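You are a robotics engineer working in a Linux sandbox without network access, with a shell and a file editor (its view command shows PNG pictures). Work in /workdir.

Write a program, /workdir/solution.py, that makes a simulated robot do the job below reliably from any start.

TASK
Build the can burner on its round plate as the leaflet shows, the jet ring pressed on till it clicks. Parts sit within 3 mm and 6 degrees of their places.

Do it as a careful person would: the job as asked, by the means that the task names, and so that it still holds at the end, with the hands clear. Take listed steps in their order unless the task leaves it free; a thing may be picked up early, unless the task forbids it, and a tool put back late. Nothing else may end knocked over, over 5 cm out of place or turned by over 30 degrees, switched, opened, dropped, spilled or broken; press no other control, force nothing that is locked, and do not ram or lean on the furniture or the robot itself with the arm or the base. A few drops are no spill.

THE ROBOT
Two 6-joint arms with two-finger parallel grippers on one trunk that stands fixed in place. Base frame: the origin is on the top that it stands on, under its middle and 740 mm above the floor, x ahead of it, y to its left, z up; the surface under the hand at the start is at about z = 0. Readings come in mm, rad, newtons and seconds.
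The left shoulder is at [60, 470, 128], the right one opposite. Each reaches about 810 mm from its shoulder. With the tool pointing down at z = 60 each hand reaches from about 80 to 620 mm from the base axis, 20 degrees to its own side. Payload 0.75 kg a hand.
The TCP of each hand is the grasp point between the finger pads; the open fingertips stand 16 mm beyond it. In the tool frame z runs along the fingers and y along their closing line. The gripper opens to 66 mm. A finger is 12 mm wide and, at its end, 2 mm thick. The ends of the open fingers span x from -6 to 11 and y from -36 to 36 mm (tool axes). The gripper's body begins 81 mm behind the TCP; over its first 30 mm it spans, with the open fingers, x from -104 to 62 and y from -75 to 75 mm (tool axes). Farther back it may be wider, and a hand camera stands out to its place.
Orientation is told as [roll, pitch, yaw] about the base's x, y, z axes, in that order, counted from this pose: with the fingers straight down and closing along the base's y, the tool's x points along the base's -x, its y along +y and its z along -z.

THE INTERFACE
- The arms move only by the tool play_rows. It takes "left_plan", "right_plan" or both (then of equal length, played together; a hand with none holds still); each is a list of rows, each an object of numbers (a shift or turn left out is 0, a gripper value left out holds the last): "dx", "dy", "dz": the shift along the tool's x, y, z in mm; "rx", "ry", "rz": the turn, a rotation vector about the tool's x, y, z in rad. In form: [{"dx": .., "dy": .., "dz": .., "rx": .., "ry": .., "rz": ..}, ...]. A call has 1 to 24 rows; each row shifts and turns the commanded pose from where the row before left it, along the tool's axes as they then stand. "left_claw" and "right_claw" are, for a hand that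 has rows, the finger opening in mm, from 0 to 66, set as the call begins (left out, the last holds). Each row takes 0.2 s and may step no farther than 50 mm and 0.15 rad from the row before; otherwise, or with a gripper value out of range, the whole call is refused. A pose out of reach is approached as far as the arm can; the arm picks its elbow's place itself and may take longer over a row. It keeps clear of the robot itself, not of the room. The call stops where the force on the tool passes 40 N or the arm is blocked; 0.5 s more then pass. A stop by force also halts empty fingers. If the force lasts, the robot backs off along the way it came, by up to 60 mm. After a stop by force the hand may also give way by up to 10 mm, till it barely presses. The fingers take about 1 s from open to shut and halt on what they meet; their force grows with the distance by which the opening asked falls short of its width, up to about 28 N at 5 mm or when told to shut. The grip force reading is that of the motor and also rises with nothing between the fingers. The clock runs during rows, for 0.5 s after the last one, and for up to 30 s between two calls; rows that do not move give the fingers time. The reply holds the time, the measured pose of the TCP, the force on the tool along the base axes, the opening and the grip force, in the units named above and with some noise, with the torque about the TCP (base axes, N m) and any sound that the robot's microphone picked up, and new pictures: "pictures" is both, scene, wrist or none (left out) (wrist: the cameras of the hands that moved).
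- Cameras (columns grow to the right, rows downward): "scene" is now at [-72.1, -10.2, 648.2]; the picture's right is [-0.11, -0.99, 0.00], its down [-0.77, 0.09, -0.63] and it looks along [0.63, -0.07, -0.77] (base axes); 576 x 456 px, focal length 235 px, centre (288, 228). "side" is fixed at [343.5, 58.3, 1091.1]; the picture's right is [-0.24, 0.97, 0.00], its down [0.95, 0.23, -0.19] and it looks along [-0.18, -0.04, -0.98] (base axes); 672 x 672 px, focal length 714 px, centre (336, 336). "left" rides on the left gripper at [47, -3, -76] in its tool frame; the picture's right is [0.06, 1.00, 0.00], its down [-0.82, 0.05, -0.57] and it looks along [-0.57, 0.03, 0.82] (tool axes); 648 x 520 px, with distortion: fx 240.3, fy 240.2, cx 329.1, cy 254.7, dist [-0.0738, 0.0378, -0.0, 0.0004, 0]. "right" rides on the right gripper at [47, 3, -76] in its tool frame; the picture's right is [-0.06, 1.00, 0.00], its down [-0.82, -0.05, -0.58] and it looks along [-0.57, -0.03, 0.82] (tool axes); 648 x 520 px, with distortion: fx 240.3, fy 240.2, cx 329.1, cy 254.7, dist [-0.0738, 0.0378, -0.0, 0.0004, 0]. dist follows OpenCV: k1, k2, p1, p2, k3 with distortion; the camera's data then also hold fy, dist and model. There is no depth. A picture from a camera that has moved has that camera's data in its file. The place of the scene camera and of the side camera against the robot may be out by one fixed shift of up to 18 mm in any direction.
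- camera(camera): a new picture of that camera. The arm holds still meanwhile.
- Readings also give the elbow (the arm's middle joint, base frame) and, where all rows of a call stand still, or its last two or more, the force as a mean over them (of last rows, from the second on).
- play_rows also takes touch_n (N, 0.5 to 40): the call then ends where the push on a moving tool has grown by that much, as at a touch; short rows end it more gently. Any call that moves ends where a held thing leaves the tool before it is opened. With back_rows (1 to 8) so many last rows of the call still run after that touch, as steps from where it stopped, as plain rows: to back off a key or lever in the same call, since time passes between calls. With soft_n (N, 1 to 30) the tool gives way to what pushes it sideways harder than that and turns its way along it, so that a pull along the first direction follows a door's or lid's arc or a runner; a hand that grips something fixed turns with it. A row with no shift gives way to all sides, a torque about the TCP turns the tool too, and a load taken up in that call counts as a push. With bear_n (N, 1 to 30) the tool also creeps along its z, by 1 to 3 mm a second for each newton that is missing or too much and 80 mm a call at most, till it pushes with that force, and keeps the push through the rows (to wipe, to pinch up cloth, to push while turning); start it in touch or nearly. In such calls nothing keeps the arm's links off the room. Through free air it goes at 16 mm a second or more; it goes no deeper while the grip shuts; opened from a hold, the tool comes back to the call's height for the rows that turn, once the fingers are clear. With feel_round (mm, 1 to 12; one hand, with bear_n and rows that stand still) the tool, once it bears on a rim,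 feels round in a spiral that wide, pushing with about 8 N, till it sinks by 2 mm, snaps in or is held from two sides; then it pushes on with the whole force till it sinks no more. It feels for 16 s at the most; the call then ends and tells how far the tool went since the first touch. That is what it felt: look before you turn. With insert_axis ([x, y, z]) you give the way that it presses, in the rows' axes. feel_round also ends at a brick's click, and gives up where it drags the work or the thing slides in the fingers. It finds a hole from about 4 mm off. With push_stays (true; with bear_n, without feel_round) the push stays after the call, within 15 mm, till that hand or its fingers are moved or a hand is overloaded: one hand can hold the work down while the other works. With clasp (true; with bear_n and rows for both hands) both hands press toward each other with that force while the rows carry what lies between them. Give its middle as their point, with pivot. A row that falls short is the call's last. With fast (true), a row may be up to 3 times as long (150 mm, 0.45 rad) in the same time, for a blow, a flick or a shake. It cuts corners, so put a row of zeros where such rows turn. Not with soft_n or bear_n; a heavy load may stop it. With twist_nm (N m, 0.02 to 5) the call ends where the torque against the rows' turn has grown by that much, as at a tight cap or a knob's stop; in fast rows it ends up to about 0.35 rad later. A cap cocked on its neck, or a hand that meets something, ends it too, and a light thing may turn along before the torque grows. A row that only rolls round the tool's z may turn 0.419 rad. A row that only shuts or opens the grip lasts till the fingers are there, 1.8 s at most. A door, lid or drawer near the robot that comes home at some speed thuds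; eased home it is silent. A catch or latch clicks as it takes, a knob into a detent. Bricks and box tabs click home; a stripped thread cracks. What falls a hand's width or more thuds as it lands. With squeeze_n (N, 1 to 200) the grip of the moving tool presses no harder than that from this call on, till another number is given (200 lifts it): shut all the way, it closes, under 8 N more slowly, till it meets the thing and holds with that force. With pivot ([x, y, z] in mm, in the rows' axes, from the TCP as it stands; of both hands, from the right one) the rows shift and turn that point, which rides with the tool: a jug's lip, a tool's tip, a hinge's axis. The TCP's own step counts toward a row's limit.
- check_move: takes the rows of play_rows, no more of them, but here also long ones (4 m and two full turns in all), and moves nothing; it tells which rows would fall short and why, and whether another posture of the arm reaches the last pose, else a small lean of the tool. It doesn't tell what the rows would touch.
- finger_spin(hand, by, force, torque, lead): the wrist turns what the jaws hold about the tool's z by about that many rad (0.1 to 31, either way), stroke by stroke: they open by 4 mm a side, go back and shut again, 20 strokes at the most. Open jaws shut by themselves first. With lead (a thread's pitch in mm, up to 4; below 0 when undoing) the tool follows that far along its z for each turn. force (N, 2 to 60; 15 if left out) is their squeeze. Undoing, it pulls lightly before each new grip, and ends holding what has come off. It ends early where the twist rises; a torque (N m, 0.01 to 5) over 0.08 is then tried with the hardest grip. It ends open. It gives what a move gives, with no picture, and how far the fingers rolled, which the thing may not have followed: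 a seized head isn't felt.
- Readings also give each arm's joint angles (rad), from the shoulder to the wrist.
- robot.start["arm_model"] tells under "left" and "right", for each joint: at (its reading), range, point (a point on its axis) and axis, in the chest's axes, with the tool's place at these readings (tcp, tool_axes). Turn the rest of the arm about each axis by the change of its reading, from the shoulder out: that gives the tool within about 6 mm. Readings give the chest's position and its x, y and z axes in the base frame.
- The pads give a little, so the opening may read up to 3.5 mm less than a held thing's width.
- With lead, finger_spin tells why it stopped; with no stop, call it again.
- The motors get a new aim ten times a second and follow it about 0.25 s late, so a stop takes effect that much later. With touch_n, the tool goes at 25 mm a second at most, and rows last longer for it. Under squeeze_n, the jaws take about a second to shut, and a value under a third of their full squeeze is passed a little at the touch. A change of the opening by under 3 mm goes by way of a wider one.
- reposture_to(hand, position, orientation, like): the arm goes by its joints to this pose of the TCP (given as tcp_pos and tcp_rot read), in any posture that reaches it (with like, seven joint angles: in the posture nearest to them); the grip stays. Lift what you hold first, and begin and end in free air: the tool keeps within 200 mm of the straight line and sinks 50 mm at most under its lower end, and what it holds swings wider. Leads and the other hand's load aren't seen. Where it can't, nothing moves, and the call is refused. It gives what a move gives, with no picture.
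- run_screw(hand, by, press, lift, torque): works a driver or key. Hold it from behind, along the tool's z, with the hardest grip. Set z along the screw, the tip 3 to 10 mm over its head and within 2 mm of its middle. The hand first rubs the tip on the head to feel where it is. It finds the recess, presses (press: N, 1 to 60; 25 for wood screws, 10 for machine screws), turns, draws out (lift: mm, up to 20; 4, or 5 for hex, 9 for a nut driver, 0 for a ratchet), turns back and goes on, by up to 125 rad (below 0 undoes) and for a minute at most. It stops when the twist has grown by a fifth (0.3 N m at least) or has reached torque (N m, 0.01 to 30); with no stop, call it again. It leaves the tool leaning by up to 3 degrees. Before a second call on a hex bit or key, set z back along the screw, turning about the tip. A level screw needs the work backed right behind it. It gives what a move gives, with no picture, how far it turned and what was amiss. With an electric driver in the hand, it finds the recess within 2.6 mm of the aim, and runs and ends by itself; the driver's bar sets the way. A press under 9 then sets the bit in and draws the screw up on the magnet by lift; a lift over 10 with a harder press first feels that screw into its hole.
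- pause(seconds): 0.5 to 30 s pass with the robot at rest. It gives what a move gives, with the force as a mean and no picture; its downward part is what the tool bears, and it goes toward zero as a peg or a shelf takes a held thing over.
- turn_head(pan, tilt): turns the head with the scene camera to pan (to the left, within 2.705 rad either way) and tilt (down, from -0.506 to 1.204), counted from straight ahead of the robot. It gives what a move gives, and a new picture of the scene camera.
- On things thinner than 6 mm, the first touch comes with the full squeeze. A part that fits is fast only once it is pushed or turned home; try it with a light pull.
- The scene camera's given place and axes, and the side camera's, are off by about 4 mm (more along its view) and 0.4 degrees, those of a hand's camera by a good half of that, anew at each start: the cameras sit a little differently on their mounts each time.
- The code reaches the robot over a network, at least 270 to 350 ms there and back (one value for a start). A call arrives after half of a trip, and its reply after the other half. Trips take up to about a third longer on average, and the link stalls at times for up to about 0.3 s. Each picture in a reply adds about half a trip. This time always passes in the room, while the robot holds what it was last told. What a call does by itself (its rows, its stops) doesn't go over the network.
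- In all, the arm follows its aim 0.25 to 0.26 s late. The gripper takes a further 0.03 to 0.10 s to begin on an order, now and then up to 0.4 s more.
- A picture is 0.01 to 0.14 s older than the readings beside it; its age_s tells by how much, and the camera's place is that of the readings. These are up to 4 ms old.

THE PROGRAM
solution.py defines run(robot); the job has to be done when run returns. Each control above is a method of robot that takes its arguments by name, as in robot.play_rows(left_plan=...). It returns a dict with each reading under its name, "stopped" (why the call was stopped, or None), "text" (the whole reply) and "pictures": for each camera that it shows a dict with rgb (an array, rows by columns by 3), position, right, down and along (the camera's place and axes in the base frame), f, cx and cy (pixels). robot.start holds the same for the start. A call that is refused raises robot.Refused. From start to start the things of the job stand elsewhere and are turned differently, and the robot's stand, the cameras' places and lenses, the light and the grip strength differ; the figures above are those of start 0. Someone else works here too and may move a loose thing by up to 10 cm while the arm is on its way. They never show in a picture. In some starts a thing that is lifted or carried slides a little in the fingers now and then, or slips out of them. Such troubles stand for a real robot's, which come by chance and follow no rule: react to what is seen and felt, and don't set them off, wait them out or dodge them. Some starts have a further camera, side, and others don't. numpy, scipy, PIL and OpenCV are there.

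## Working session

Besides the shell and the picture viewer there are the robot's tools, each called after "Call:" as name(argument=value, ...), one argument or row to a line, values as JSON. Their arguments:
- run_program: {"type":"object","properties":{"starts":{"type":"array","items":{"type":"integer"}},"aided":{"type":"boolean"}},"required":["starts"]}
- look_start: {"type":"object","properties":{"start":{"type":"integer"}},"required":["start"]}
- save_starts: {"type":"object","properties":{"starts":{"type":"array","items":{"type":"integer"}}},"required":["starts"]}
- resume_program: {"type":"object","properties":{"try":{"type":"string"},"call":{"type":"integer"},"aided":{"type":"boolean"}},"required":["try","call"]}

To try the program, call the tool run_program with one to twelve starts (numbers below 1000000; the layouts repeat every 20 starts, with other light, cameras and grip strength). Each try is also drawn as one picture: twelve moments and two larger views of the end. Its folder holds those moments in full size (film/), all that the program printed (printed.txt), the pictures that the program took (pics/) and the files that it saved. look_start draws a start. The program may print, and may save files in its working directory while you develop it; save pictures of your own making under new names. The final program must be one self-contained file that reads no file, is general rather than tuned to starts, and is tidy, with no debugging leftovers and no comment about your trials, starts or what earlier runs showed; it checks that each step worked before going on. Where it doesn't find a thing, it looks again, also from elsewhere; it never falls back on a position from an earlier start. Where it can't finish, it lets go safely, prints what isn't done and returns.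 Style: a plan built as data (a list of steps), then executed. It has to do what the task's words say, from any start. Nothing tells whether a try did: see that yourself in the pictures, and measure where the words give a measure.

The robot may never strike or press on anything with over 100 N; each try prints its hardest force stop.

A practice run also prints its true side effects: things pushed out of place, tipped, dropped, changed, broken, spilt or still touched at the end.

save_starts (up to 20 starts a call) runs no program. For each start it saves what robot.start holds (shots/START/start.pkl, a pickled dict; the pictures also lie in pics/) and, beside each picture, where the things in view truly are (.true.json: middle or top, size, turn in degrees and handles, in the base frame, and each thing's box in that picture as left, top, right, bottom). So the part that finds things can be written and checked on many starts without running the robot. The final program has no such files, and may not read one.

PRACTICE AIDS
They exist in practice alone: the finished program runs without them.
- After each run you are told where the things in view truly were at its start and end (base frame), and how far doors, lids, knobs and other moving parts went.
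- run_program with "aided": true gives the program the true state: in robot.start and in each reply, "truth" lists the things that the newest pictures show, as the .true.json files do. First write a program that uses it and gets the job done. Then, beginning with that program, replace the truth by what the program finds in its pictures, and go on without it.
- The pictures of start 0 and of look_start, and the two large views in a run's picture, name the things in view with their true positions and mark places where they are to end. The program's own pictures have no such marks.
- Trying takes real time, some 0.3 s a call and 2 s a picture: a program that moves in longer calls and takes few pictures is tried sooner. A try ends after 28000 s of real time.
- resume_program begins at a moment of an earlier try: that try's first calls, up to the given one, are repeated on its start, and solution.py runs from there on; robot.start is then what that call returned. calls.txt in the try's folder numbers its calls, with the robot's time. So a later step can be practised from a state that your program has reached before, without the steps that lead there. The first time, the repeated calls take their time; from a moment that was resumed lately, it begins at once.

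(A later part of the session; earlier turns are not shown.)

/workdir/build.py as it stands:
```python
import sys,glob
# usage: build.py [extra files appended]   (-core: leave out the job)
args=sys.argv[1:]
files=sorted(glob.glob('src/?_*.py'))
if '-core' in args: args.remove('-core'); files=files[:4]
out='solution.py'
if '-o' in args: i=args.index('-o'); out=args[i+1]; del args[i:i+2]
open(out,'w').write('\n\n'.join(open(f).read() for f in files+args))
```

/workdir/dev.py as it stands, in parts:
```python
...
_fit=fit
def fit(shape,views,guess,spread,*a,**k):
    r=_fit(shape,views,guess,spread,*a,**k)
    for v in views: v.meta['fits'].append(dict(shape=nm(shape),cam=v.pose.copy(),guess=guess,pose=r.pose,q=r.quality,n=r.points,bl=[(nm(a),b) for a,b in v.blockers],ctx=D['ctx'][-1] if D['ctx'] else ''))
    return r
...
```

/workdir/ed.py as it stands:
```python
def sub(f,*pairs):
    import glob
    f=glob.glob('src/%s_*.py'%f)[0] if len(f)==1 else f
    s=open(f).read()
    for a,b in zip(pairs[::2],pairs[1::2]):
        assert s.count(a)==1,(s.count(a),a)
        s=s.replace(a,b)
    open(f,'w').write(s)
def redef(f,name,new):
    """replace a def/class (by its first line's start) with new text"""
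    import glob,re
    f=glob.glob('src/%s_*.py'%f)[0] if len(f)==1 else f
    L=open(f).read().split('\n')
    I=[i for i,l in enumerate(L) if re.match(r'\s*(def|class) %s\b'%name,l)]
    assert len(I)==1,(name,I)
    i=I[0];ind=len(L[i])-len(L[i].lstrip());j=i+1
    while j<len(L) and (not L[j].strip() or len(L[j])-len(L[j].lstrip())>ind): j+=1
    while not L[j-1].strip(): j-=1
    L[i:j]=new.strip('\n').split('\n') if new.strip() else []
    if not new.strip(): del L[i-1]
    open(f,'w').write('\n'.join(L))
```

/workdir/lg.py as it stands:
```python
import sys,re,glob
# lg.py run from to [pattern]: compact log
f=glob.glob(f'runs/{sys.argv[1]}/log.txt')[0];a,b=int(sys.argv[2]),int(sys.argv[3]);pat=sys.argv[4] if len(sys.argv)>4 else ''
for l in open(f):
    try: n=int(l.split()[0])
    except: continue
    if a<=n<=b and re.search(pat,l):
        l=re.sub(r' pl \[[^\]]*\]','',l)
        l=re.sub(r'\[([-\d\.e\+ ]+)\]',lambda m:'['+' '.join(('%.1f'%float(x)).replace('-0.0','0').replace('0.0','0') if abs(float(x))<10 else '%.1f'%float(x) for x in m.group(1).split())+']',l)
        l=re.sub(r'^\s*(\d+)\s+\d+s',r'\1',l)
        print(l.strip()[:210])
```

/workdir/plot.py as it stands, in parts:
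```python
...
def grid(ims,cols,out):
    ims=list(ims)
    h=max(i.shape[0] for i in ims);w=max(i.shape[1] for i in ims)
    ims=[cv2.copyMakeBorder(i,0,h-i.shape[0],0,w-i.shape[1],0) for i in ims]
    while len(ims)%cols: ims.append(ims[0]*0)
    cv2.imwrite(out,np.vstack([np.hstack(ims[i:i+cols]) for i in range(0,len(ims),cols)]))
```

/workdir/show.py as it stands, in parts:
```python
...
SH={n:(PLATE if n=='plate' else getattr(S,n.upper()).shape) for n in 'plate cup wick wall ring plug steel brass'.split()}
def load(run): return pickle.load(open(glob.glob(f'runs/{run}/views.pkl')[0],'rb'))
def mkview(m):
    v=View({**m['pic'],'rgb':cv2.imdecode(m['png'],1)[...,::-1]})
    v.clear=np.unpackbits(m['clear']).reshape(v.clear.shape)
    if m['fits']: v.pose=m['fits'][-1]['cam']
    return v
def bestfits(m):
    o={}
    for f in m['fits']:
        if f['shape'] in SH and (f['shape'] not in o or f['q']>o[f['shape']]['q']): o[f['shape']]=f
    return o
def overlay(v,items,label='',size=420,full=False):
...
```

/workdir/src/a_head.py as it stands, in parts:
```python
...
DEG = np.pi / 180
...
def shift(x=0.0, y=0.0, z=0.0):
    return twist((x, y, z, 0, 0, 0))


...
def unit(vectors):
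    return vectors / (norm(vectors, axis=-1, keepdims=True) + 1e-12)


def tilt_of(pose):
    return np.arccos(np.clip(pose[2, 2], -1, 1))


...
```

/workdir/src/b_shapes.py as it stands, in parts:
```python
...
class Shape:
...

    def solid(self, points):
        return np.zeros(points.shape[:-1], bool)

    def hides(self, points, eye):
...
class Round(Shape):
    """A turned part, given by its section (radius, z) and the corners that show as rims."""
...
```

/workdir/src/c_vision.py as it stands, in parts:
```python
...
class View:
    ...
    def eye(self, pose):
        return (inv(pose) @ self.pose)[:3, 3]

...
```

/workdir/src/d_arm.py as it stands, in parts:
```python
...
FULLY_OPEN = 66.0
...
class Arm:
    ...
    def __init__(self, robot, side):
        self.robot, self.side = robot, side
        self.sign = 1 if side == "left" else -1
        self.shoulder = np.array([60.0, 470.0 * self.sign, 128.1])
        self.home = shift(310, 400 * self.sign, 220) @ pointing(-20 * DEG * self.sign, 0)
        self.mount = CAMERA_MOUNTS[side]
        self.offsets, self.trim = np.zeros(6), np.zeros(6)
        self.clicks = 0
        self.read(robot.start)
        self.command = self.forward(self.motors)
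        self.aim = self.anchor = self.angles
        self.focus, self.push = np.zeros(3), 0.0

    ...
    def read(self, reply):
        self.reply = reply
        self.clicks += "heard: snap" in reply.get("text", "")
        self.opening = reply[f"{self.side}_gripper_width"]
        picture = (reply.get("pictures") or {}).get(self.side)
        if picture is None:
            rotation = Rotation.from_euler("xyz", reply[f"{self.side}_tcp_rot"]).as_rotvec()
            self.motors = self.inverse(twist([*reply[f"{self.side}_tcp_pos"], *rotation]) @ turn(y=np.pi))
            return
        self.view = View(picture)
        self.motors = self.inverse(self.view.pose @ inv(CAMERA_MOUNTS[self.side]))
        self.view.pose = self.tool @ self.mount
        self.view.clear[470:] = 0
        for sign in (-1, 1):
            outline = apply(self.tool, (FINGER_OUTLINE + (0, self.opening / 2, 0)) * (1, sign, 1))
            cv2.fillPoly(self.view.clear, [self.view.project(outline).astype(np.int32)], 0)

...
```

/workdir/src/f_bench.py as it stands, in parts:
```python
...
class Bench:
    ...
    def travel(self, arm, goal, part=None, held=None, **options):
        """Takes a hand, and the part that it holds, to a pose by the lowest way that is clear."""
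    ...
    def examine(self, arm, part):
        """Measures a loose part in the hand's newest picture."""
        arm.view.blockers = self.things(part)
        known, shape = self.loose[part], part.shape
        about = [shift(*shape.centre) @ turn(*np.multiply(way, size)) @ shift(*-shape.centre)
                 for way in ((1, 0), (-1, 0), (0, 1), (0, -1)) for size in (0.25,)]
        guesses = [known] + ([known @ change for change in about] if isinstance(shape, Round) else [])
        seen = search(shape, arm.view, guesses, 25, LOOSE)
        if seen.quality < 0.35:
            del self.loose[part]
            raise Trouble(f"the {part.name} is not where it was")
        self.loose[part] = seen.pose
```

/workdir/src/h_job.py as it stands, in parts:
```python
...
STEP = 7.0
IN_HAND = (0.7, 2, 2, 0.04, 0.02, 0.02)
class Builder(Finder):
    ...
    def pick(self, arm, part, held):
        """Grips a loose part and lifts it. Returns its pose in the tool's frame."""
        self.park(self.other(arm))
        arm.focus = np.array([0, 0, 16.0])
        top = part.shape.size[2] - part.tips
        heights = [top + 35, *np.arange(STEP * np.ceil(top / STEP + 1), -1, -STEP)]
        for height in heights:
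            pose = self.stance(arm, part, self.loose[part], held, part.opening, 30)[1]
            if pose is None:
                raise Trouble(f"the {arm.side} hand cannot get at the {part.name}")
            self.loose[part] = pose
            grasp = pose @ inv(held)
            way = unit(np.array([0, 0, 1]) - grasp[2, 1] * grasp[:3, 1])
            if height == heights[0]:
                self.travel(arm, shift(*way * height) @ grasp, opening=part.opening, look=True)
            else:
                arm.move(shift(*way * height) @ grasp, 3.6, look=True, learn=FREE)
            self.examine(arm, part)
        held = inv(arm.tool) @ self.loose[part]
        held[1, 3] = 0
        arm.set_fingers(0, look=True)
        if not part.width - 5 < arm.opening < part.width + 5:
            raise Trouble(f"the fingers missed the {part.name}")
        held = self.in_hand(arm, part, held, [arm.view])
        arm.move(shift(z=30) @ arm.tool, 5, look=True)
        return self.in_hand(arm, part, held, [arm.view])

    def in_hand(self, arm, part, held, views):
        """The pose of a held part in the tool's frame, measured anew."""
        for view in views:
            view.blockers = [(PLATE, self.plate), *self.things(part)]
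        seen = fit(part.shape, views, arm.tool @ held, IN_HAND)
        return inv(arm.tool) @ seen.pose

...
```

```bash
cd /workdir && python3 lg.py 014_start9 105 999 | tail -44; python3 show.py 014_start9 $(python3 lg.py 014_start9 105 999 'plug|steel' | awk '{print $1}' | uniq | awk 'NR%2==0' | tail -12)
```

```text
106 check ring [-0.4 -0.3 16.4 0.1 -0.1 0] plate 0.63/490 ring 0.76/208
107 grip plug ('right', 'tip [0 1.3 12.8] lean 15')
109 examine plug [312.9 -260.2 18.5] axis [-0.5 -0.2] plug 0.54/137
110 examine plug [312.9 -260.1 18.3] axis [-0.6 0.4] plug 0.56/136
111 examine plug [312.8 -260.2 18.4] axis [-0.5 0.3] plug 0.55/137
112 examine plug [312.7 -260.4 18.4] axis [-0.2 0.1] plug 0.49/132
113 examine plug [313.1 -260.2 18.1] axis [-0.7 0.1] plug 0.48/125
114 held plug w 12.6 d [-0.2 0.5 0.8 -0.2 -0.1 0] rel [-1.3 -240.5 -41.2] [-0.5 0.3] F 2.4 plug 0.51/79
115 held plug w 12.6 d [-0.1 0 0.2 0.2 0 0] rel [-4.9 -243.5 -16.6] [0.1 1.1] F -8.9 plug 0.54/79
116 held plug w 12.6 d [0 0 0 -0.1 0 0] rel [-1.2 -0.4 30.4] [0.3 0.5] F 5.0 plate 0.65/352 plug 0.47/79
117 held plug w 12.6 d [0 -0.1 0.1 -0.1 0.1 0] rel [-0.4 -0.8 22.8] [0.4 0.6] F 4.8 plate 0.64/345 plug 0.49/79
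118 held plug w 12.6 d [0 -0.1 0.1 -0.1 0.1 0] rel [-0.3 -0.7 15.8] [0.3 0.3] F 4.9 plate 0.64/340 plug 0.51/79
119 held plug w 12.6 d [0 -0.1 0.1 -0.1 0 0] rel [-0.6 -1.0 9.7] [0.4 0.3] F 4.5 plate 0.63/332 plug 0.49/79
120 held plug w 12.6 d [0 -0.1 0.1 -0.1 0 0] rel [0.4 0.1 1.5] [0.2 0.3] F 2.9 plate 0.62/320 plug 0.49/79
121 held plug w 12.6 d [0 0 0.2 0.2 0 0] rel [0.5 0.3 -0.6] [0 -0.1] F 8.2 plate 0.62/323 plug 0.44/79
124 check plug [0.2 -0.2 39.9 0.1 0 0] plate 0.62/500 plug 0.62/138
125 grip steel ('right', 'tip [0 1.3 63.3] lean 15')
126 examine steel [358.1 -243.5 47.5] axis [0.4 3.6] steel 0.41/211
127 TROUBLE in examine the steel pot support is not where it was
128 grip steel ('right', 'tip [0 1.3 63.3] lean 15')
129 examine steel [359.5 -224.8 47.4] axis [1.4 5.5] steel 0.35/301
130 examine steel [362.4 -213.5 47.2] axis [1.5 10.1] steel 0.40/340
131 examine steel [361.9 -219.0 47.2] axis [0.7 9.1] steel 0.60/294
132 examine steel [360.6 -208.7 45.1] axis [0.7 12.0] steel 0.52/144
133 examine steel [359.9 -217.5 44.1] axis [2.5 16.2] steel 0.41/300
134 examine steel [362.4 -212.6 44.3] axis [2.0 25.6] steel 0.38/335
135 held steel w 1.6 d [0.2 -0.1 0.5 0 0.5 -0.1] rel [45.6 -210.1 -4.7] [1.8 25.7] F 0.5 steel 0.47/207
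136 held steel w 1.4 d [0.4 -0.5 0.3 0.9 0 -0.6] rel [44.9 -211.0 23.3] [1.7 25.0] F -8.4 steel 0.45/203
139 !! camera None ['taken']
139 cpu 24.302229846
```

View /workdir/v/a.png

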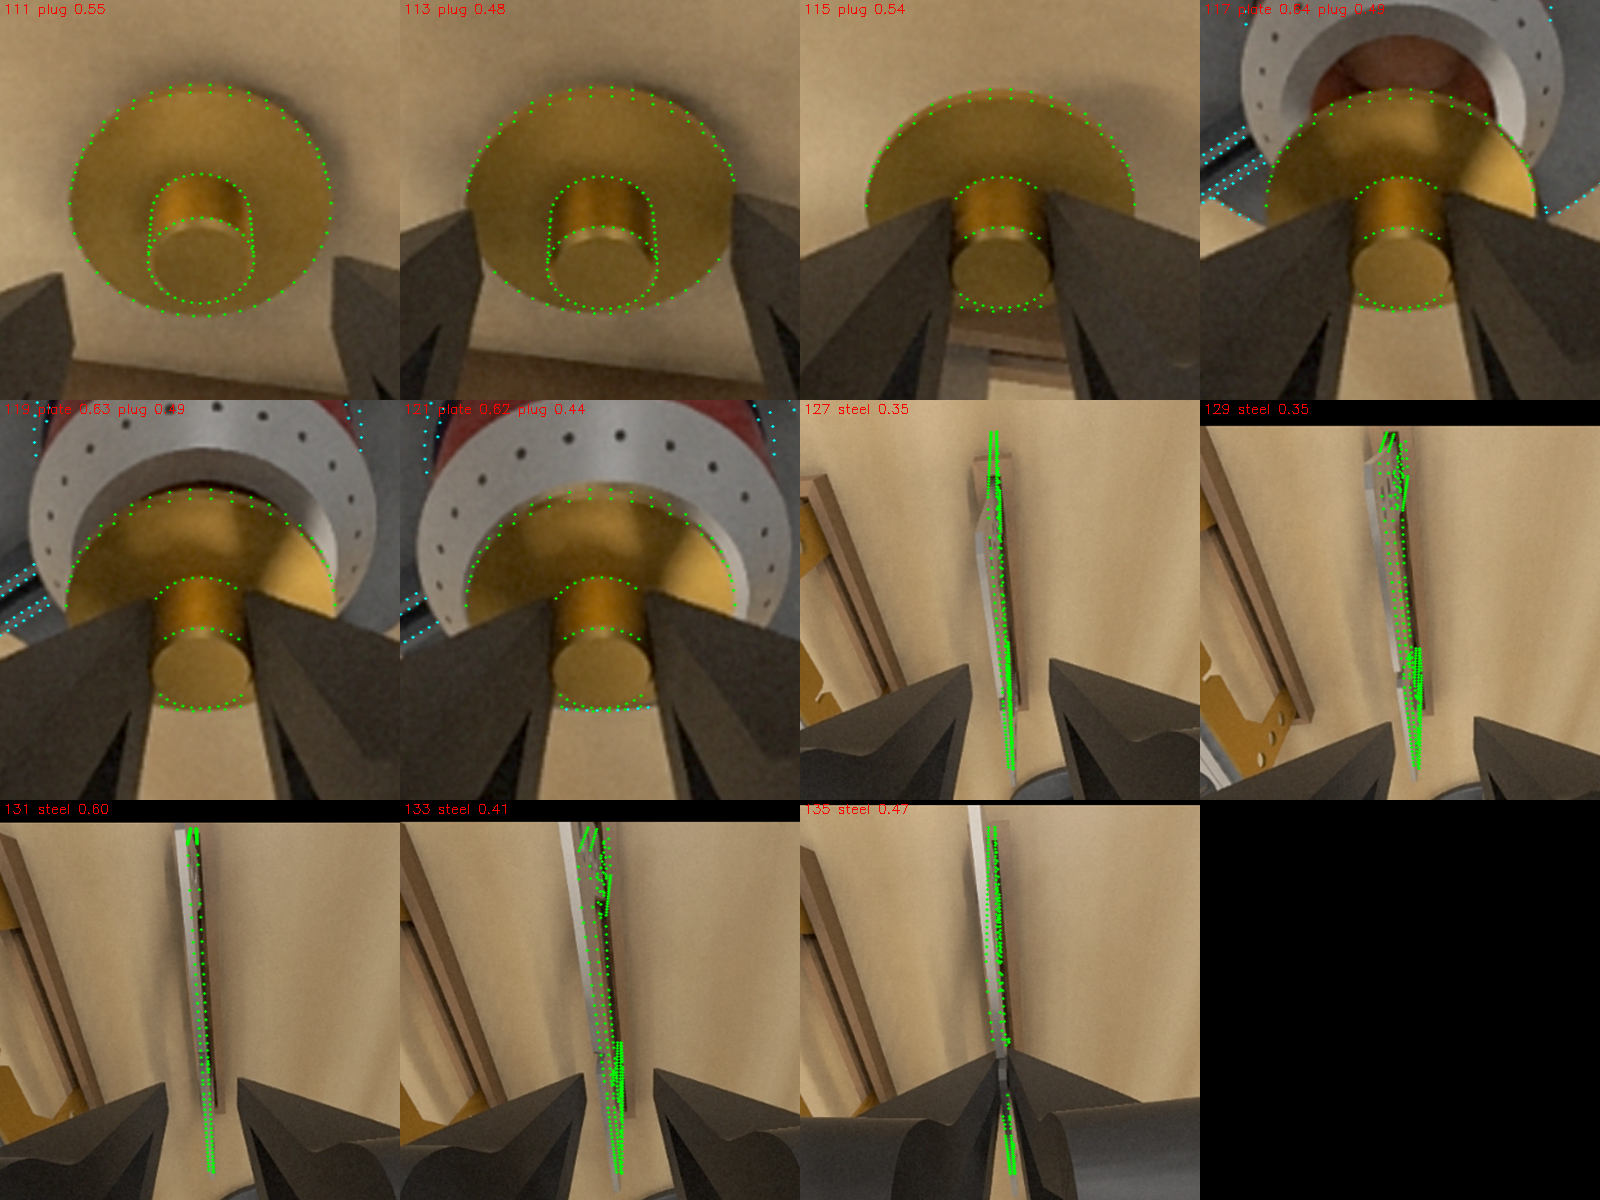

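```bash
cd /workdir && python3 - <<'E'
from ed import *
sub('d','''self.opening = reply[f"{self.side}_gripper_width"]''','''self.opening = reply.get(f"{self.side}_gripper_width", self.opening)''',
'''        self.clicks = 0
''','''        self.opening, self.clicks = FULLY_OPEN, 0
''')
sub('b','''    def solid(self, points):
        return np.zeros(points.shape[:-1], bool)
''','''    def edge_on(self, eye):
        return False

    def solid(self, points):
        return np.zeros(points.shape[:-1], bool)
''','''    def solid(self, points):
        return (np.abs(points[..., 0]) < 0.999)''','''    def edge_on(self, eye):
        return abs(unit(eye - self.centre)[0]) < 0.2

    def solid(self, points):
        return (np.abs(points[..., 0]) < 0.999)''')
sub('f','''        known, shape = self.loose[part], part.shape
''','''        known, shape = self.loose[part], part.shape
        if shape.edge_on(arm.view.eye(known)):
            return
''')
sub('h','''        heights = [top + 35, *np.arange(STEP * np.ceil(top / STEP + 1), -1, -STEP)]
        for height in heights:
''','''        stations = [(aside, top + 35) for aside in (90, -90) if isinstance(part.shape, Support)]
        stations += [(0, height) for height in (top + 35, *np.arange(np.ceil(top / STEP + 1), -1, -1) * STEP)]
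        for aside, height in stations:
''','''            if height == heights[0]:
                self.travel(arm, shift(*way * height) @ grasp, opening=part.opening, look=True)
''','''            if height == top + 35:
                self.travel(arm, shift(*way * height) @ grasp @ shift(y=aside), opening=part.opening, look=True)
''','''        seen = fit(part.shape, views, arm.tool @ held, IN_HAND)
''','''        views = [view for view in views if not part.shape.edge_on(view.eye(arm.tool @ held))]
        seen = fit(part.shape, views, arm.tool @ held, IN_HAND)
''')
E
python3 build.py dev.py
```

```text
(no output)
```

Call:
run_program(
  starts=[9,6],
  aided=true,
)

```text
start 9: the program ran to its end; ended at 567 s after 235 calls; force stops 0; side effects: canb high is still touched; picture: runs/015_start9/film.png
truly, at the start (base frame, mm): blue fuel cup middle [344.0, 210.0, 18.0], turned -56.0 degrees; black felt wick middle [219.0, 289.0, 22.0], turned 153.0 degrees; copper inner wall middle [419.0, 212.0, 26.0], turned 58.0 degrees; brass filler plug middle [306.0, -261.0, 19.0], turned 168.0 degrees; steel pot support middle [355.0, -220.0, 48.0], turned -90.0 degrees; brass pot support middle [430.0, -220.0, 48.0], turned -90.0 degrees; red jet ring middle [137.0, 55.0, 15.0], turned -69.0 degrees; steel priming plate middle [309.0, -20.0, 20.0], turned -90.0 degrees; can burner board middle [344.0, -20.0, 12.0], turned -90.0 degrees; can burner leaflet middle [611.0, -8.0, 133.0], turned -92.0 degrees
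truly, at the end (base frame, mm): blue fuel cup middle [309.0, -19.0, 26.0], turned -71.0 degrees; black felt wick middle [309.0, -18.0, 33.0], turned -145.0 degrees; copper inner wall middle [310.0, -18.0, 37.0], turned 43.0 degrees; brass filler plug middle [310.0, -19.0, 60.0], turned -147.0 degrees; steel pot support middle [307.0, -20.0, 56.0], turned -90.0 degrees; brass pot support middle [309.0, -20.0, 82.0], turned 180.0 degrees; red jet ring middle [309.0, -19.0, 42.0], turned -40.0 degrees; steel priming plate middle [310.0, -19.0, 20.0], turned -90.0 degrees; can burner board middle [344.0, -20.0, 12.0], turned -90.0 degrees; can burner leaflet middle [611.0, -8.0, 133.0], turned -92.0 degrees
Stopped: the brass pot support does not go in. Not done: slot the brass pot support in across it; take the hands clear.

start 6: the program ran to its end; ended at 525 s after 229 calls; force stops 0; side effects: canb high is still touched; picture: runs/015_start6/film.png
truly, at the start (base frame, mm): blue fuel cup middle [362.0, 257.0, 18.0], turned 13.0 degrees; black felt wick middle [198.0, 27.0, 22.0], turned 6.0 degrees; copper inner wall middle [232.0, 251.0, 26.0], turned 1.0 degrees; brass filler plug middle [443.0, -121.0, 19.0], turned -97.0 degrees; steel pot support middle [355.0, -220.0, 48.0], turned -90.0 degrees; brass pot support middle [430.0, -220.0, 48.0], turned -90.0 degrees; red jet ring middle [219.0, -162.0, 24.0], turned -80.0 degrees; steel priming plate middle [309.0, -20.0, 20.0], turned -90.0 degrees; can burner board middle [344.0, -20.0, 12.0], turned -90.0 degrees; can burner leaflet middle [610.0, -30.0, 133.0], turned -88.0 degrees
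truly, at the end (base frame, mm): blue fuel cup middle [309.0, -20.0, 26.0], turned -3.0 degrees; black felt wick middle [309.0, -19.0, 33.0], turned 35.0 degrees; copper inner wall middle [309.0, -18.0, 37.0], turned 32.0 degrees; brass filler plug middle [309.0, -19.0, 60.0], turned 23.0 degrees; steel pot support middle [310.0, -20.0, 56.0], turned -90.0 degrees; brass pot support middle [309.0, -20.0, 70.0], turned 180.0 degrees; red jet ring middle [309.0, -20.0, 42.0], turned -95.0 degrees; steel priming plate middle [309.0, -19.0, 20.0], turned -90.0 degrees; can burner board middle [344.0, -20.0, 12.0], turned -90.0 degrees; can burner leaflet middle [610.0, -30.0, 133.0], turned -88.0 degrees
Stopped: the brass pot support does not go in. Not done: slot the brass pot support in across it; take the hands clear.
```

```bash
cd /workdir && python3 lg.py 015_start9 124 200 'steel|brass|TROU' | cut -c1-190
```

```text
129 grip steel ('right', 'tip [0 1.3 63.3] lean 15')
130 examine steel [362.1 -219.3 47.7] axis [1.9 0] steel 0.58/343
131 examine steel [361.8 -218.8 48.2] axis [2.2 -0.1] steel 0.60/278
132 examine steel [361.8 -218.8 48.2] axis [2.2 -0.1]
133 examine steel [361.8 -218.8 48.2] axis [2.2 -0.1]
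134 examine steel [361.8 -218.8 48.2] axis [2.2 -0.1]
135 examine steel [361.8 -218.8 48.2] axis [2.2 -0.1]
136 examine steel [361.8 -218.8 48.2] axis [2.2 -0.1]
137 examine steel [361.8 -218.8 48.2] axis [2.2 -0.1]
138 held steel w 1.6 d [0 0 0 0 0 0] rel [44.8 -200.3 -6.9] [2.3 0.1] F 1.9
139 held steel w 1.6 d [0 0 0 0 0 0] rel [42.2 -204.1 16.9] [3.2 0.8] F -7.8
142 held steel w 1.6 d [-0.2 0.1 -1.2 0.5 0.2 -0.3] rel [-1.3 -1.1 33.9] [0.3 0.1] F 4.1 plate 0.70/371 | plate 0.61/424 steel 0.48/359
144 held steel w 1.6 d [0.1 0.7 1.8 0.1 -0.1 -0.1] rel [-0.6 -0.1 29.5] [0.2 0.3] F 4.3 plate 0.68/351 | plate 0.60/422 steel 0.49/359
146 held steel w 1.6 d [0 0.2 0.1 0.2 -0.1 0.1] rel [-0.3 -0.1 23.1] [0 0.2] F 4.1 plate 0.69/341 | plate 0.59/423 steel 0.48/359
148 held steel w 1.6 d [-0.1 0.1 -0.1 0.1 0.1 0.1] rel [0.2 -0.8 17.2] [0 0.2] F 4.1 plate 0.68/336 | plate 0.59/406 steel 0.47/352
150 held steel w 1.6 d [0 0 0.1 0 -0.1 0] rel [-0.1 -0.5 9.1] [-0.1 0.2] F 4.5 plate 0.66/326 | plate 0.60/395 steel 0.47/328
152 held steel w 1.6 d [0 -0.1 0.1 -0.2 0 0.1] rel [0.3 0.1 2.3] [-0.2 0.4] F 4.1 plate 0.68/324 | plate 0.59/393 steel 0.48/311
154 held steel w 1.6 d [0 -0.2 0.1 0 0.2 0.1] rel [0.9 0 1.2] [0 0.3] F 11.6 plate 0.66/325 | plate 0.58/396 steel 0.47/308
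156 held steel w 1.6 d [-0.1 -0.3 0 -0.3 0 -0.1] rel [0.8 0.2 1.2] [-0.2 0.2] F 14.7 plate 0.67/321 | plate 0.57/398 steel 0.46/306
161 check steel [0.1 0.3 7.2 -0.1 -3.7 0] plate 0.57/425 steel 0.62/304
162 grip brass ('right', 'tip [0 -25.7 63.3] lean 15')
163 examine brass [437.6 -218.9 47.5] axis [1.7 -0.2] brass 0.46/284
164 examine brass [436.8 -218.8 48.1] axis [2.1 -0.1] brass 0.55/294
165 examine brass [436.8 -218.8 48.1] axis [2.1 -0.1]
166 examine brass [436.8 -218.8 48.1] axis [2.1 -0.1]
167 examine brass [436.8 -218.8 48.1] axis [2.1 -0.1]
168 examine brass [436.8 -218.8 48.1] axis [2.1 -0.1]
169 examine brass [436.8 -218.8 48.1] axis [2.1 -0.1]
170 examine brass [436.8 -218.8 48.1] axis [2.1 -0.1]
171 held brass w 1.2 d [0 0 0 0 0 0] rel [120.3 -200.4 -6.5] [2.1 0.1] F 5.2
172 held brass w 1.2 d [0 0 0 0 0 0] rel [116.6 -203.7 16.1] [3.2 0.6] F -7.5
176 held brass w 1.2 d [0.2 -0.1 -0.7 -0.2 0.3 -0.2] rel [-2.5 -0.2 40.3] [0.6 0.3] F 5.4 plate 0.60/369 | plate 0.58/365 brass 0.57/339
178 held brass w 1.2 d [0 0.6 1.3 0.2 0.1 0.2] rel [-1.4 -0.7 34.9] [0.4 0.3] F 4.8 plate 0.58/358 | plate 0.58/363 brass 0.57/333
180 held brass w 1.2 d [0 0.1 0 0 0.1 -0.1] rel [-0.9 -0.2 27.5] [0.4 0.2] F 4.7 plate 0.58/368 | plate 0.59/361 brass 0.57/323
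182 held brass w 1.2 d [0 0.1 -0.2 0 0.1 0.1] rel [-0.5 0.4 23.3] [0.4 0.1] F 4.0 plate 0.56/369 | plate 0.58/357 brass 0.53/316
184 held brass w 1.2 d [0 0.1 0 0.1 0.1 -0.1] rel [0.3 0.8 15.5] [0.3 0] F 5.4 plate 0.57/372 | plate 0.59/335 brass 0.52/301
186 held brass w 1.2 d [0 0 0.1 -0.1 0 -0.1] rel [0.8 0.1 10.6] [0.2 -0.1] F 7.3 plate 0.58/366 | plate 0.58/335 brass 0.51/272
188 held brass w 1.2 d [0.1 -0.6 0.2 -0.2 -0.1 -0.3] rel [0.2 1.3 10.7] [-0.2 -0.3] F 14.9 plate 0.57/374 | plate 0.57/329 brass 0.49/271
190 held brass w 1.2 d [0.1 0.1 0.1 0.1 -0.1 -0.2] rel [0.2 1.3 10.7] [-0.5 -0.2] F 19.2 plate 0.57/372 | plate 0.57/338 brass 0.51/270
192 held brass w 1.2 d [-0.2 1.2 0.6 0.7 0 0.6] rel [-1.6 -1.9 30.5] [-0.3 1.1] F -8.5 plate 0.59/356 | plate 0.57/367 brass 0.56/327
194 held brass w 1.2 d [0 -0.2 -0.6 -0.1 0 0] rel [-0.7 1.0 28.6] [0.1 0] F 4.5 plate 0.57/371 | plate 0.57/361 brass 0.56/325
196 held brass w 1.2 d [0 0.1 -0.1 0 0.1 0] rel [-0.9 0.2 22.1] [0.2 0] F 4.0 plate 0.58/366 | plate 0.58/360 brass 0.54/314
198 held brass w 1.2 d [-0.1 0.1 0 0.1 0.1 0.1] rel [-0.5 -0.5 15.6] [0.2 -0.1] F 3.9 plate 0.55/358 | plate 0.55/346 brass 0.54/294
200 held brass w 1.2 d [0 0.1 0.2 0.1 0 -0.2] rel [0.9 -0.2 10.7] [-0.1 -0.1] F 6.9 plate 0.56/367 | plate 0.56/339 brass 0.53/271
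```

```bash
cd /workdir && for r in 013_start6 014_start9 015_start9 015_start6; do python3 lg.py $r 0 999 'check'; done; python3 lg.py 015_start6 0 999 'examine (cup|wick|wall)' | awk 'NR%2'; python3 show.py 015_start9 21 24 37 44 58 161 186 187
```

```text
31 check cup [-0.3 0.3 8.1 -1.3 0.4 0] plate 0.72/548 cup 0.65/172
49 check wick [-1.5 0.3 11.9 0.1 0 0] plate 0.72/536 wick 0.58/146
68 check wall [-0.7 -0.7 9.9 1.2 0.7 0] plate 0.73/533 wall 0.75/101
89 check ring [-0.2 0.2 17.6 -0.1 0 0] plate 0.67/472 ring 0.81/206
34 check cup [-0.1 0.3 8.3 -1.2 -0.4 0] plate 0.66/544 cup 0.63/172
57 check wick [-0.7 0.7 12.1 0.2 0.3 0] plate 0.66/534 wick 0.58/149
76 check wall [-0.8 0.1 9.7 1.4 -0.3 0] plate 0.64/530 wall 0.72/98
97 check ring [-0.3 -0.2 17.6 0.1 -0.1 0] plate 0.63/472 ring 0.76/207
106 check ring [-0.4 -0.3 16.4 0.1 -0.1 0] plate 0.63/490 ring 0.76/208
124 check plug [0.2 -0.2 39.9 0.1 0 0] plate 0.62/500 plug 0.62/138
31 check cup [0 0 8.4 -1.2 -0.4 0] plate 0.65/543 cup 0.65/172
54 check wick [-0.3 0.4 12.5 0.4 0.3 0] plate 0.65/533 wick 0.51/150
82 check wall [0.5 0.2 9.3 0.5 0.7 0] plate 0.65/531 wall 0.74/96
102 check ring [-0.3 -0.1 17.5 0 -0.1 0] plate 0.62/469 ring 0.75/208
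110 check ring [-0.3 -0.3 16.4 0 -0.1 0] plate 0.63/483 ring 0.77/207
128 check plug [-0.1 -0.4 40.1 0 -0.2 0] plate 0.62/500 plug 0.61/139
161 check steel [0.1 0.3 7.2 -0.1 -3.7 0] plate 0.57/425 steel 0.62/304
31 check cup [-0.5 -0.1 8.2 -1.1 -0.3 0] plate 0.72/546 cup 0.68/171
54 check wick [-0.2 0.5 11.8 0.5 -0.1 0] plate 0.72/533 wick 0.57/150
73 check wall [0 -0.3 8.6 0.5 0.2 0] plate 0.72/529 wall 0.79/99
94 check ring [-0.2 0.3 17.7 -0.1 0 0] plate 0.66/468 ring 0.80/207
103 check ring [-0.4 0.1 16.5 0 0 0] plate 0.67/482 ring 0.81/207
122 check plug [-0.8 0.4 40.2 0.2 0.1 0] plate 0.68/501 plug 0.63/138
155 check steel [0.1 0.3 7.2 -0.1 -3.9 0] plate 0.65/399 steel 0.64/303
18 examine cup [356.6 259.5 15.3] axis [-0.7 1.7] cup 0.66/169
20 examine cup [356.8 259.0 15.3] axis [-1.3 -0.4] cup 0.61/168
33 examine wick [194.9 27.7 23.4] axis [0.1 0.1] wick 0.65/183
35 examine wick [194.6 27.6 23.6] axis [1.0 -2.3] wick 0.66/181
37 examine wick [194.4 27.6 23.8] axis [0.9 -2.2] wick 0.63/179
57 examine wall [226.8 251.1 23.7] axis [1.0 -0.7] wall 0.65/160
59 examine wall [226.4 251.1 23.8] axis [0.9 -0.7] wall 0.61/158
```

View /workdir/v/a.png

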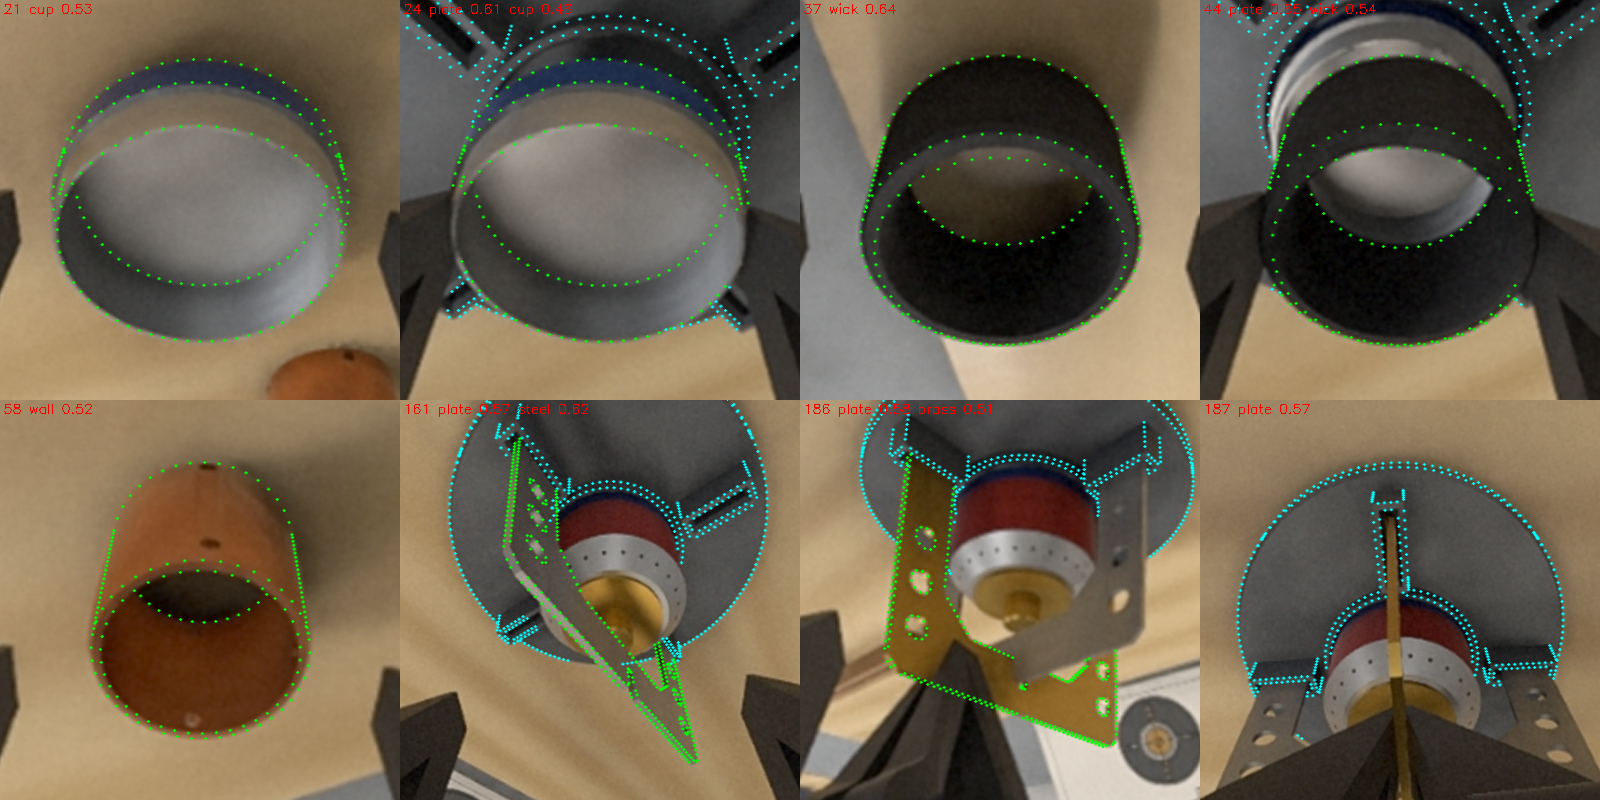

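```bash
cd /workdir && cat > refine.py <<'E'
import sys
from show import *
from scipy.optimize import minimize
name=sys.argv[1]
items=[]
for r in ['013_start6','013_start9','015_start9','015_start6','012_start1','012_start3']:
    for m in load(r):
        B=bestfits(m)
        if name in B and B[name]['q']>0.4 and (B[name]['ctx'] in('check',) or B[name]['ctx']=='examine' and m['n']%2 or B[name]['ctx']=='in_hand' and m['n']%5==0):
            f=B[name];v=mkview(m);v.pose=f['cam'];v.blockers=[(SH[a],b) for a,b in f['bl'] if a in SH]
            items.append((v,f['pose'],f['ctx'],B['plate']['pose'] if 'plate' in B else None))
print(len(items))
M={'wick':(lambda p:Round([(p[0],0),(p[1],p[4]),(p[2],26-p[5]),(p[3],26)],(0,1,2,3),[]),[19,22.5,22.5,19.5,.3,.3],9),
   'wall':(lambda p:Round([(p[0],0),(p[1],p[4]),(p[2],34-p[5]),(p[3],34)],(0,1,2,3),[]),[16,17.5,17.5,16,.3,.3],9),
   'cup':(lambda p:Round([(0,0),(25,0),(p[0],p[1]),(p[0],p[2]),(25,p[2]),(25,16),(p[3],18),(p[3]-.5,18),(p[4],p[5]),(0,p[5])],(2,3,6,8),[]),[26.9,2,9.8,24.5,24,2.6],6)}
mk,p0,z0=M[name]
def ev(p,pr=False):
    sh=mk(p);Q={};Z=[];T=[]
    for i,(v,pose,ctx,pl) in enumerate(items):
        s=S._fit(sh,[v],pose,(15,15,15,.1,.1,.1));Q.setdefault(ctx,[]).append(s.quality)
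        if pr: items[i]=(v,s.pose,ctx,pl)
        if ctx=='check': Z.append((inv(pl)@s.pose)[2,3]-z0);T.append(tilt_of(inv(pl)@s.pose)/DEG)
    if pr: print(np.round(p,2),{k:round(float(np.mean(q)),3) for k,q in Q.items()},'z',np.round(Z,1),'tilt',np.round(T,1))
    return -np.mean(sum(Q.values(),[]))+0.004*np.mean(Z)**2
p=np.array(p0,float);ev(p,1)
for it in range(2):
    p=minimize(ev,p,method='Nelder-Mead',options=dict(maxfev=110,initial_simplex=np.vstack([p,p+np.eye(len(p))*.5]))).x;ev(p,1)
E
(timeout 550 python3 refine.py wick > /tmp/w.txt 2>&1 &  timeout 550 python3 refine.py cup; wait; cat /tmp/w.txt)
```

```text
Traceback (most recent call last):
  File "/workdir/refine.py", line 7, in <module>
    for m in load(r):
             ~~~~^^^
  File "/workdir/show.py", line 6, in load
    def load(run): return pickle.load(open(glob.glob(f'runs/{run}/views.pkl')[0],'rb'))
                                           ~~~~~~~~~~~~~~~~~~~~~~~~~~~~~~~~~~^^^
IndexError: list index out of rangeTraceback (most recent call last):
  File "/workdir/refine.py", line 7, in <module>
    for m in load(r):
             ~~~~^^^
  File "/workdir/show.py", line 6, in load
    def load(run): return pickle.load(open(glob.glob(f'runs/{run}/views.pkl')[0],'rb'))
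                                           ~~~~~~~~~~~~~~~~~~~~~~~~~~~~~~~~~~^^^
IndexError: list index out of range
```

```bash
cd /workdir && ls runs/*/views.pkl; sed -i "s/,'012_start1','012_start3'\]/]+[x.split('\/')[1] for x in glob.glob('runs\/01[01]*\/views.pkl')][:4]/" refine.py; export OMP_NUM_THREADS=1 OPENBLAS_NUM_THREADS=1; (timeout 550 python3 refine.py wick > /tmp/w.txt 2>&1 &  timeout 550 python3 refine.py cup; wait; cat /tmp/w.txt)
```

```text
runs/009_start1/views.pkl
runs/010_start1/views.pkl
runs/010_start6/views.pkl
runs/011_start6/views.pkl
runs/011_start9/views.pkl
runs/013_start6/views.pkl
runs/013_start9/views.pkl
runs/014_start6/views.pkl
runs/014_start9/views.pkl
runs/015_start6/views.pkl
runs/015_start9/views.pkl
29
[26.9  2.   9.8 24.5 24.   2.6] {'examine': 0.595, 'in_hand': 0.542, 'check': 0.634} z [ 0.2  0.7  1.   0.5  0.2  0.4  1.  -0.9] tilt [1.9 1.6 1.5 1.6 1.9 1.4 1.7 0.8]
[27.07  1.71  9.67 25.11 24.33  2.62] {'examine': 0.602, 'in_hand': 0.573, 'check': 0.732} z [-0.8 -0.4 -0.3 -0.8 -0.9 -0.9 -0.3 -2.3] tilt [0.4 0.3 0.3 0.3 0.3 0.3 0.4 1.4]
[27.12  1.9   9.66 25.16 24.44  2.54] {'examine': 0.607, 'in_hand': 0.579, 'check': 0.735} z [-1.1 -0.6 -0.5 -1.  -1.1 -1.1 -0.5 -2.4] tilt [0.4 0.1 0.2 0.2 0.3 0.2 0.2 1.4]
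44
[19.  22.5 22.5 19.5  0.3  0.3] {'examine': 0.663, 'in_hand': 0.54, 'check': 0.619} z [1.5 1.3 1.4 1.7 1.8] tilt [0.6 0.5 0.5 0.6 0.6]
[18.32 22.76 22.8  19.59  1.73  1.01] {'examine': 0.789, 'in_hand': 0.67, 'check': 0.656} z [0.4 0.2 0.4 0.7 0.7] tilt [0.2 0.2 0.1 0.2 0.1]
[18.32 22.8  22.82 19.61  1.75  0.99] {'examine': 0.788, 'in_hand': 0.674, 'check': 0.654} z [0.2 0.1 0.2 0.4 0.5] tilt [0.3 0.3 0.3 0.3 0.1]
```

```bash
cd /workdir && export OMP_NUM_THREADS=1 OPENBLAS_NUM_THREADS=1; timeout 550 python3 refine.py wall
```

```text
28
[16.  17.5 17.5 16.   0.3  0.3] {'examine': 0.586, 'in_hand': 0.596, 'check': 0.75} z [-1.  -1.5 -1.9 -2.5 -1.5] tilt [2.  1.9 1.4 0.  1.3]
[14.92 18.35 17.11 15.78  1.1   0.04] {'examine': 0.696, 'in_hand': 0.709, 'check': 0.816} z [-0.5 -0.5 -0.6 -0.8 -0.6] tilt [0.2 0.9 0.8 0.3 0.1]
[14.98 18.35 17.13 15.79  1.14  0.03] {'examine': 0.697, 'in_hand': 0.711, 'check': 0.829} z [-0.8 -0.7 -0.7 -0.9 -0.8] tilt [0.2 0.4 0.3 0.3 0.2]
```

```bash
cd /workdir && cat > t.py <<'E'
from show import *
sh=Round([(14.98,0),(18.35,1.14),(17.13,34),(15.79,34)],(0,1,2,3),[])
ims=[]
for r,ns in [('015_start6',(56,59,62)),('015_start9',(58,))]:
  for m in load(r):
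    if m['n'] in ns:
        f=bestfits(m)['wall'];v=mkview(m);v.pose=f['cam']
        s=S._fit(sh,[v],f['pose'],(15,15,15,.1,.1,.1))
        ims.append(overlay(v,[(sh,s.pose,v.pose,[])],size=480))
grid(ims,4,'v/a.png')
E
python3 t.py
```

```text
(no output)
```

View /workdir/v/a.png

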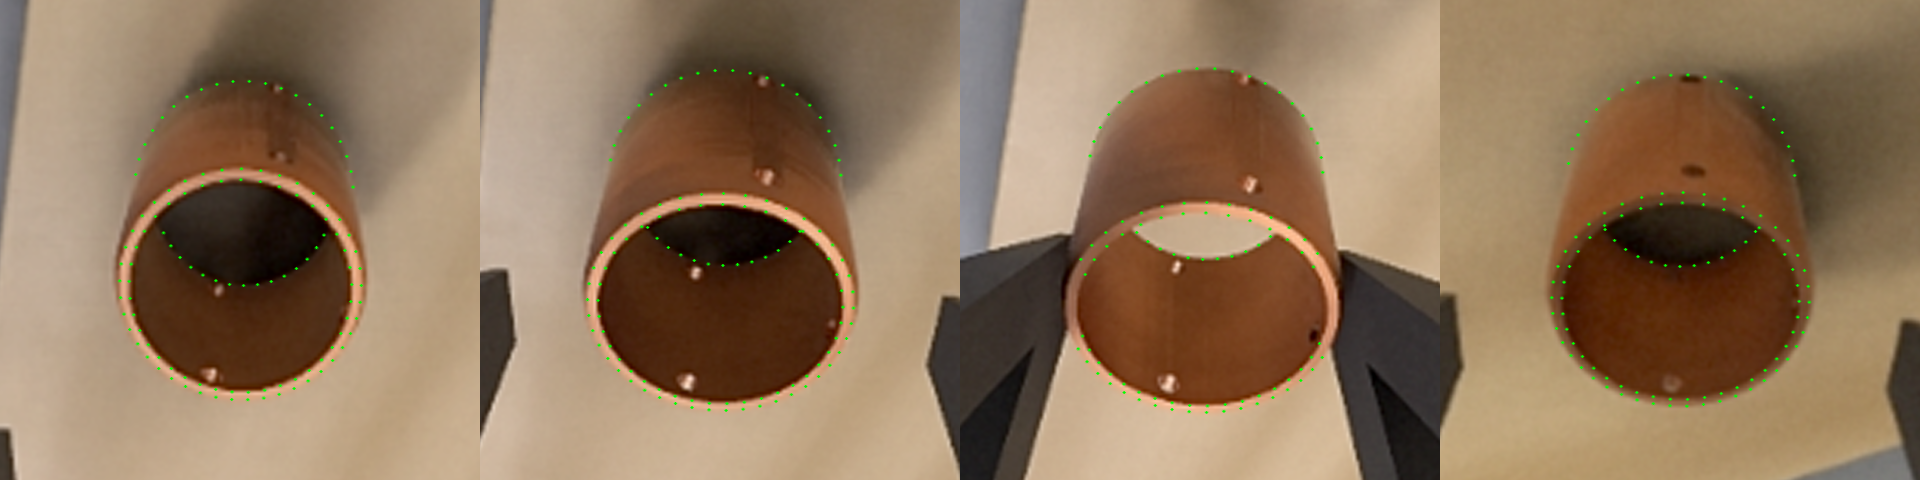

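```bash
cd /workdir && export OMP_NUM_THREADS=1 OPENBLAS_NUM_THREADS=1; python3 - <<'E'
from ed import *
sub('refine.py',"Round([(p[0],0),(p[1],p[4]),(p[2],34-p[5]),(p[3],34)],(0,1,2,3),[]),[16,17.5,17.5,16,.3,.3],9)","Round([(p[0],0),(p[1],p[2]),(p[1],34),(p[3],34)],(0,1,2,3),[]),[16,17.5,0,16],9)")
E
timeout 550 python3 refine.py wall
```

```text
28
[16.  17.5  0.  16. ] {'examine': 0.591, 'in_hand': 0.595, 'check': 0.782} z [-1.6 -1.7 -2.  -2.6 -1.8] tilt [0.7 1.  0.5 0.1 0.8]
[15.99 17.27  0.98 15.82] {'examine': 0.595, 'in_hand': 0.613, 'check': 0.772} z [-0.5 -0.2 -0.9 -1.4 -0.6] tilt [0.5 1.  0.2 0.2 0.5]
[16.24 17.27  1.13 15.8 ] {'examine': 0.599, 'in_hand': 0.611, 'check': 0.776} z [-0.5 -0.2 -0.9 -1.4 -0.5] tilt [0.5 0.9 0.1 0.2 0.5]
```

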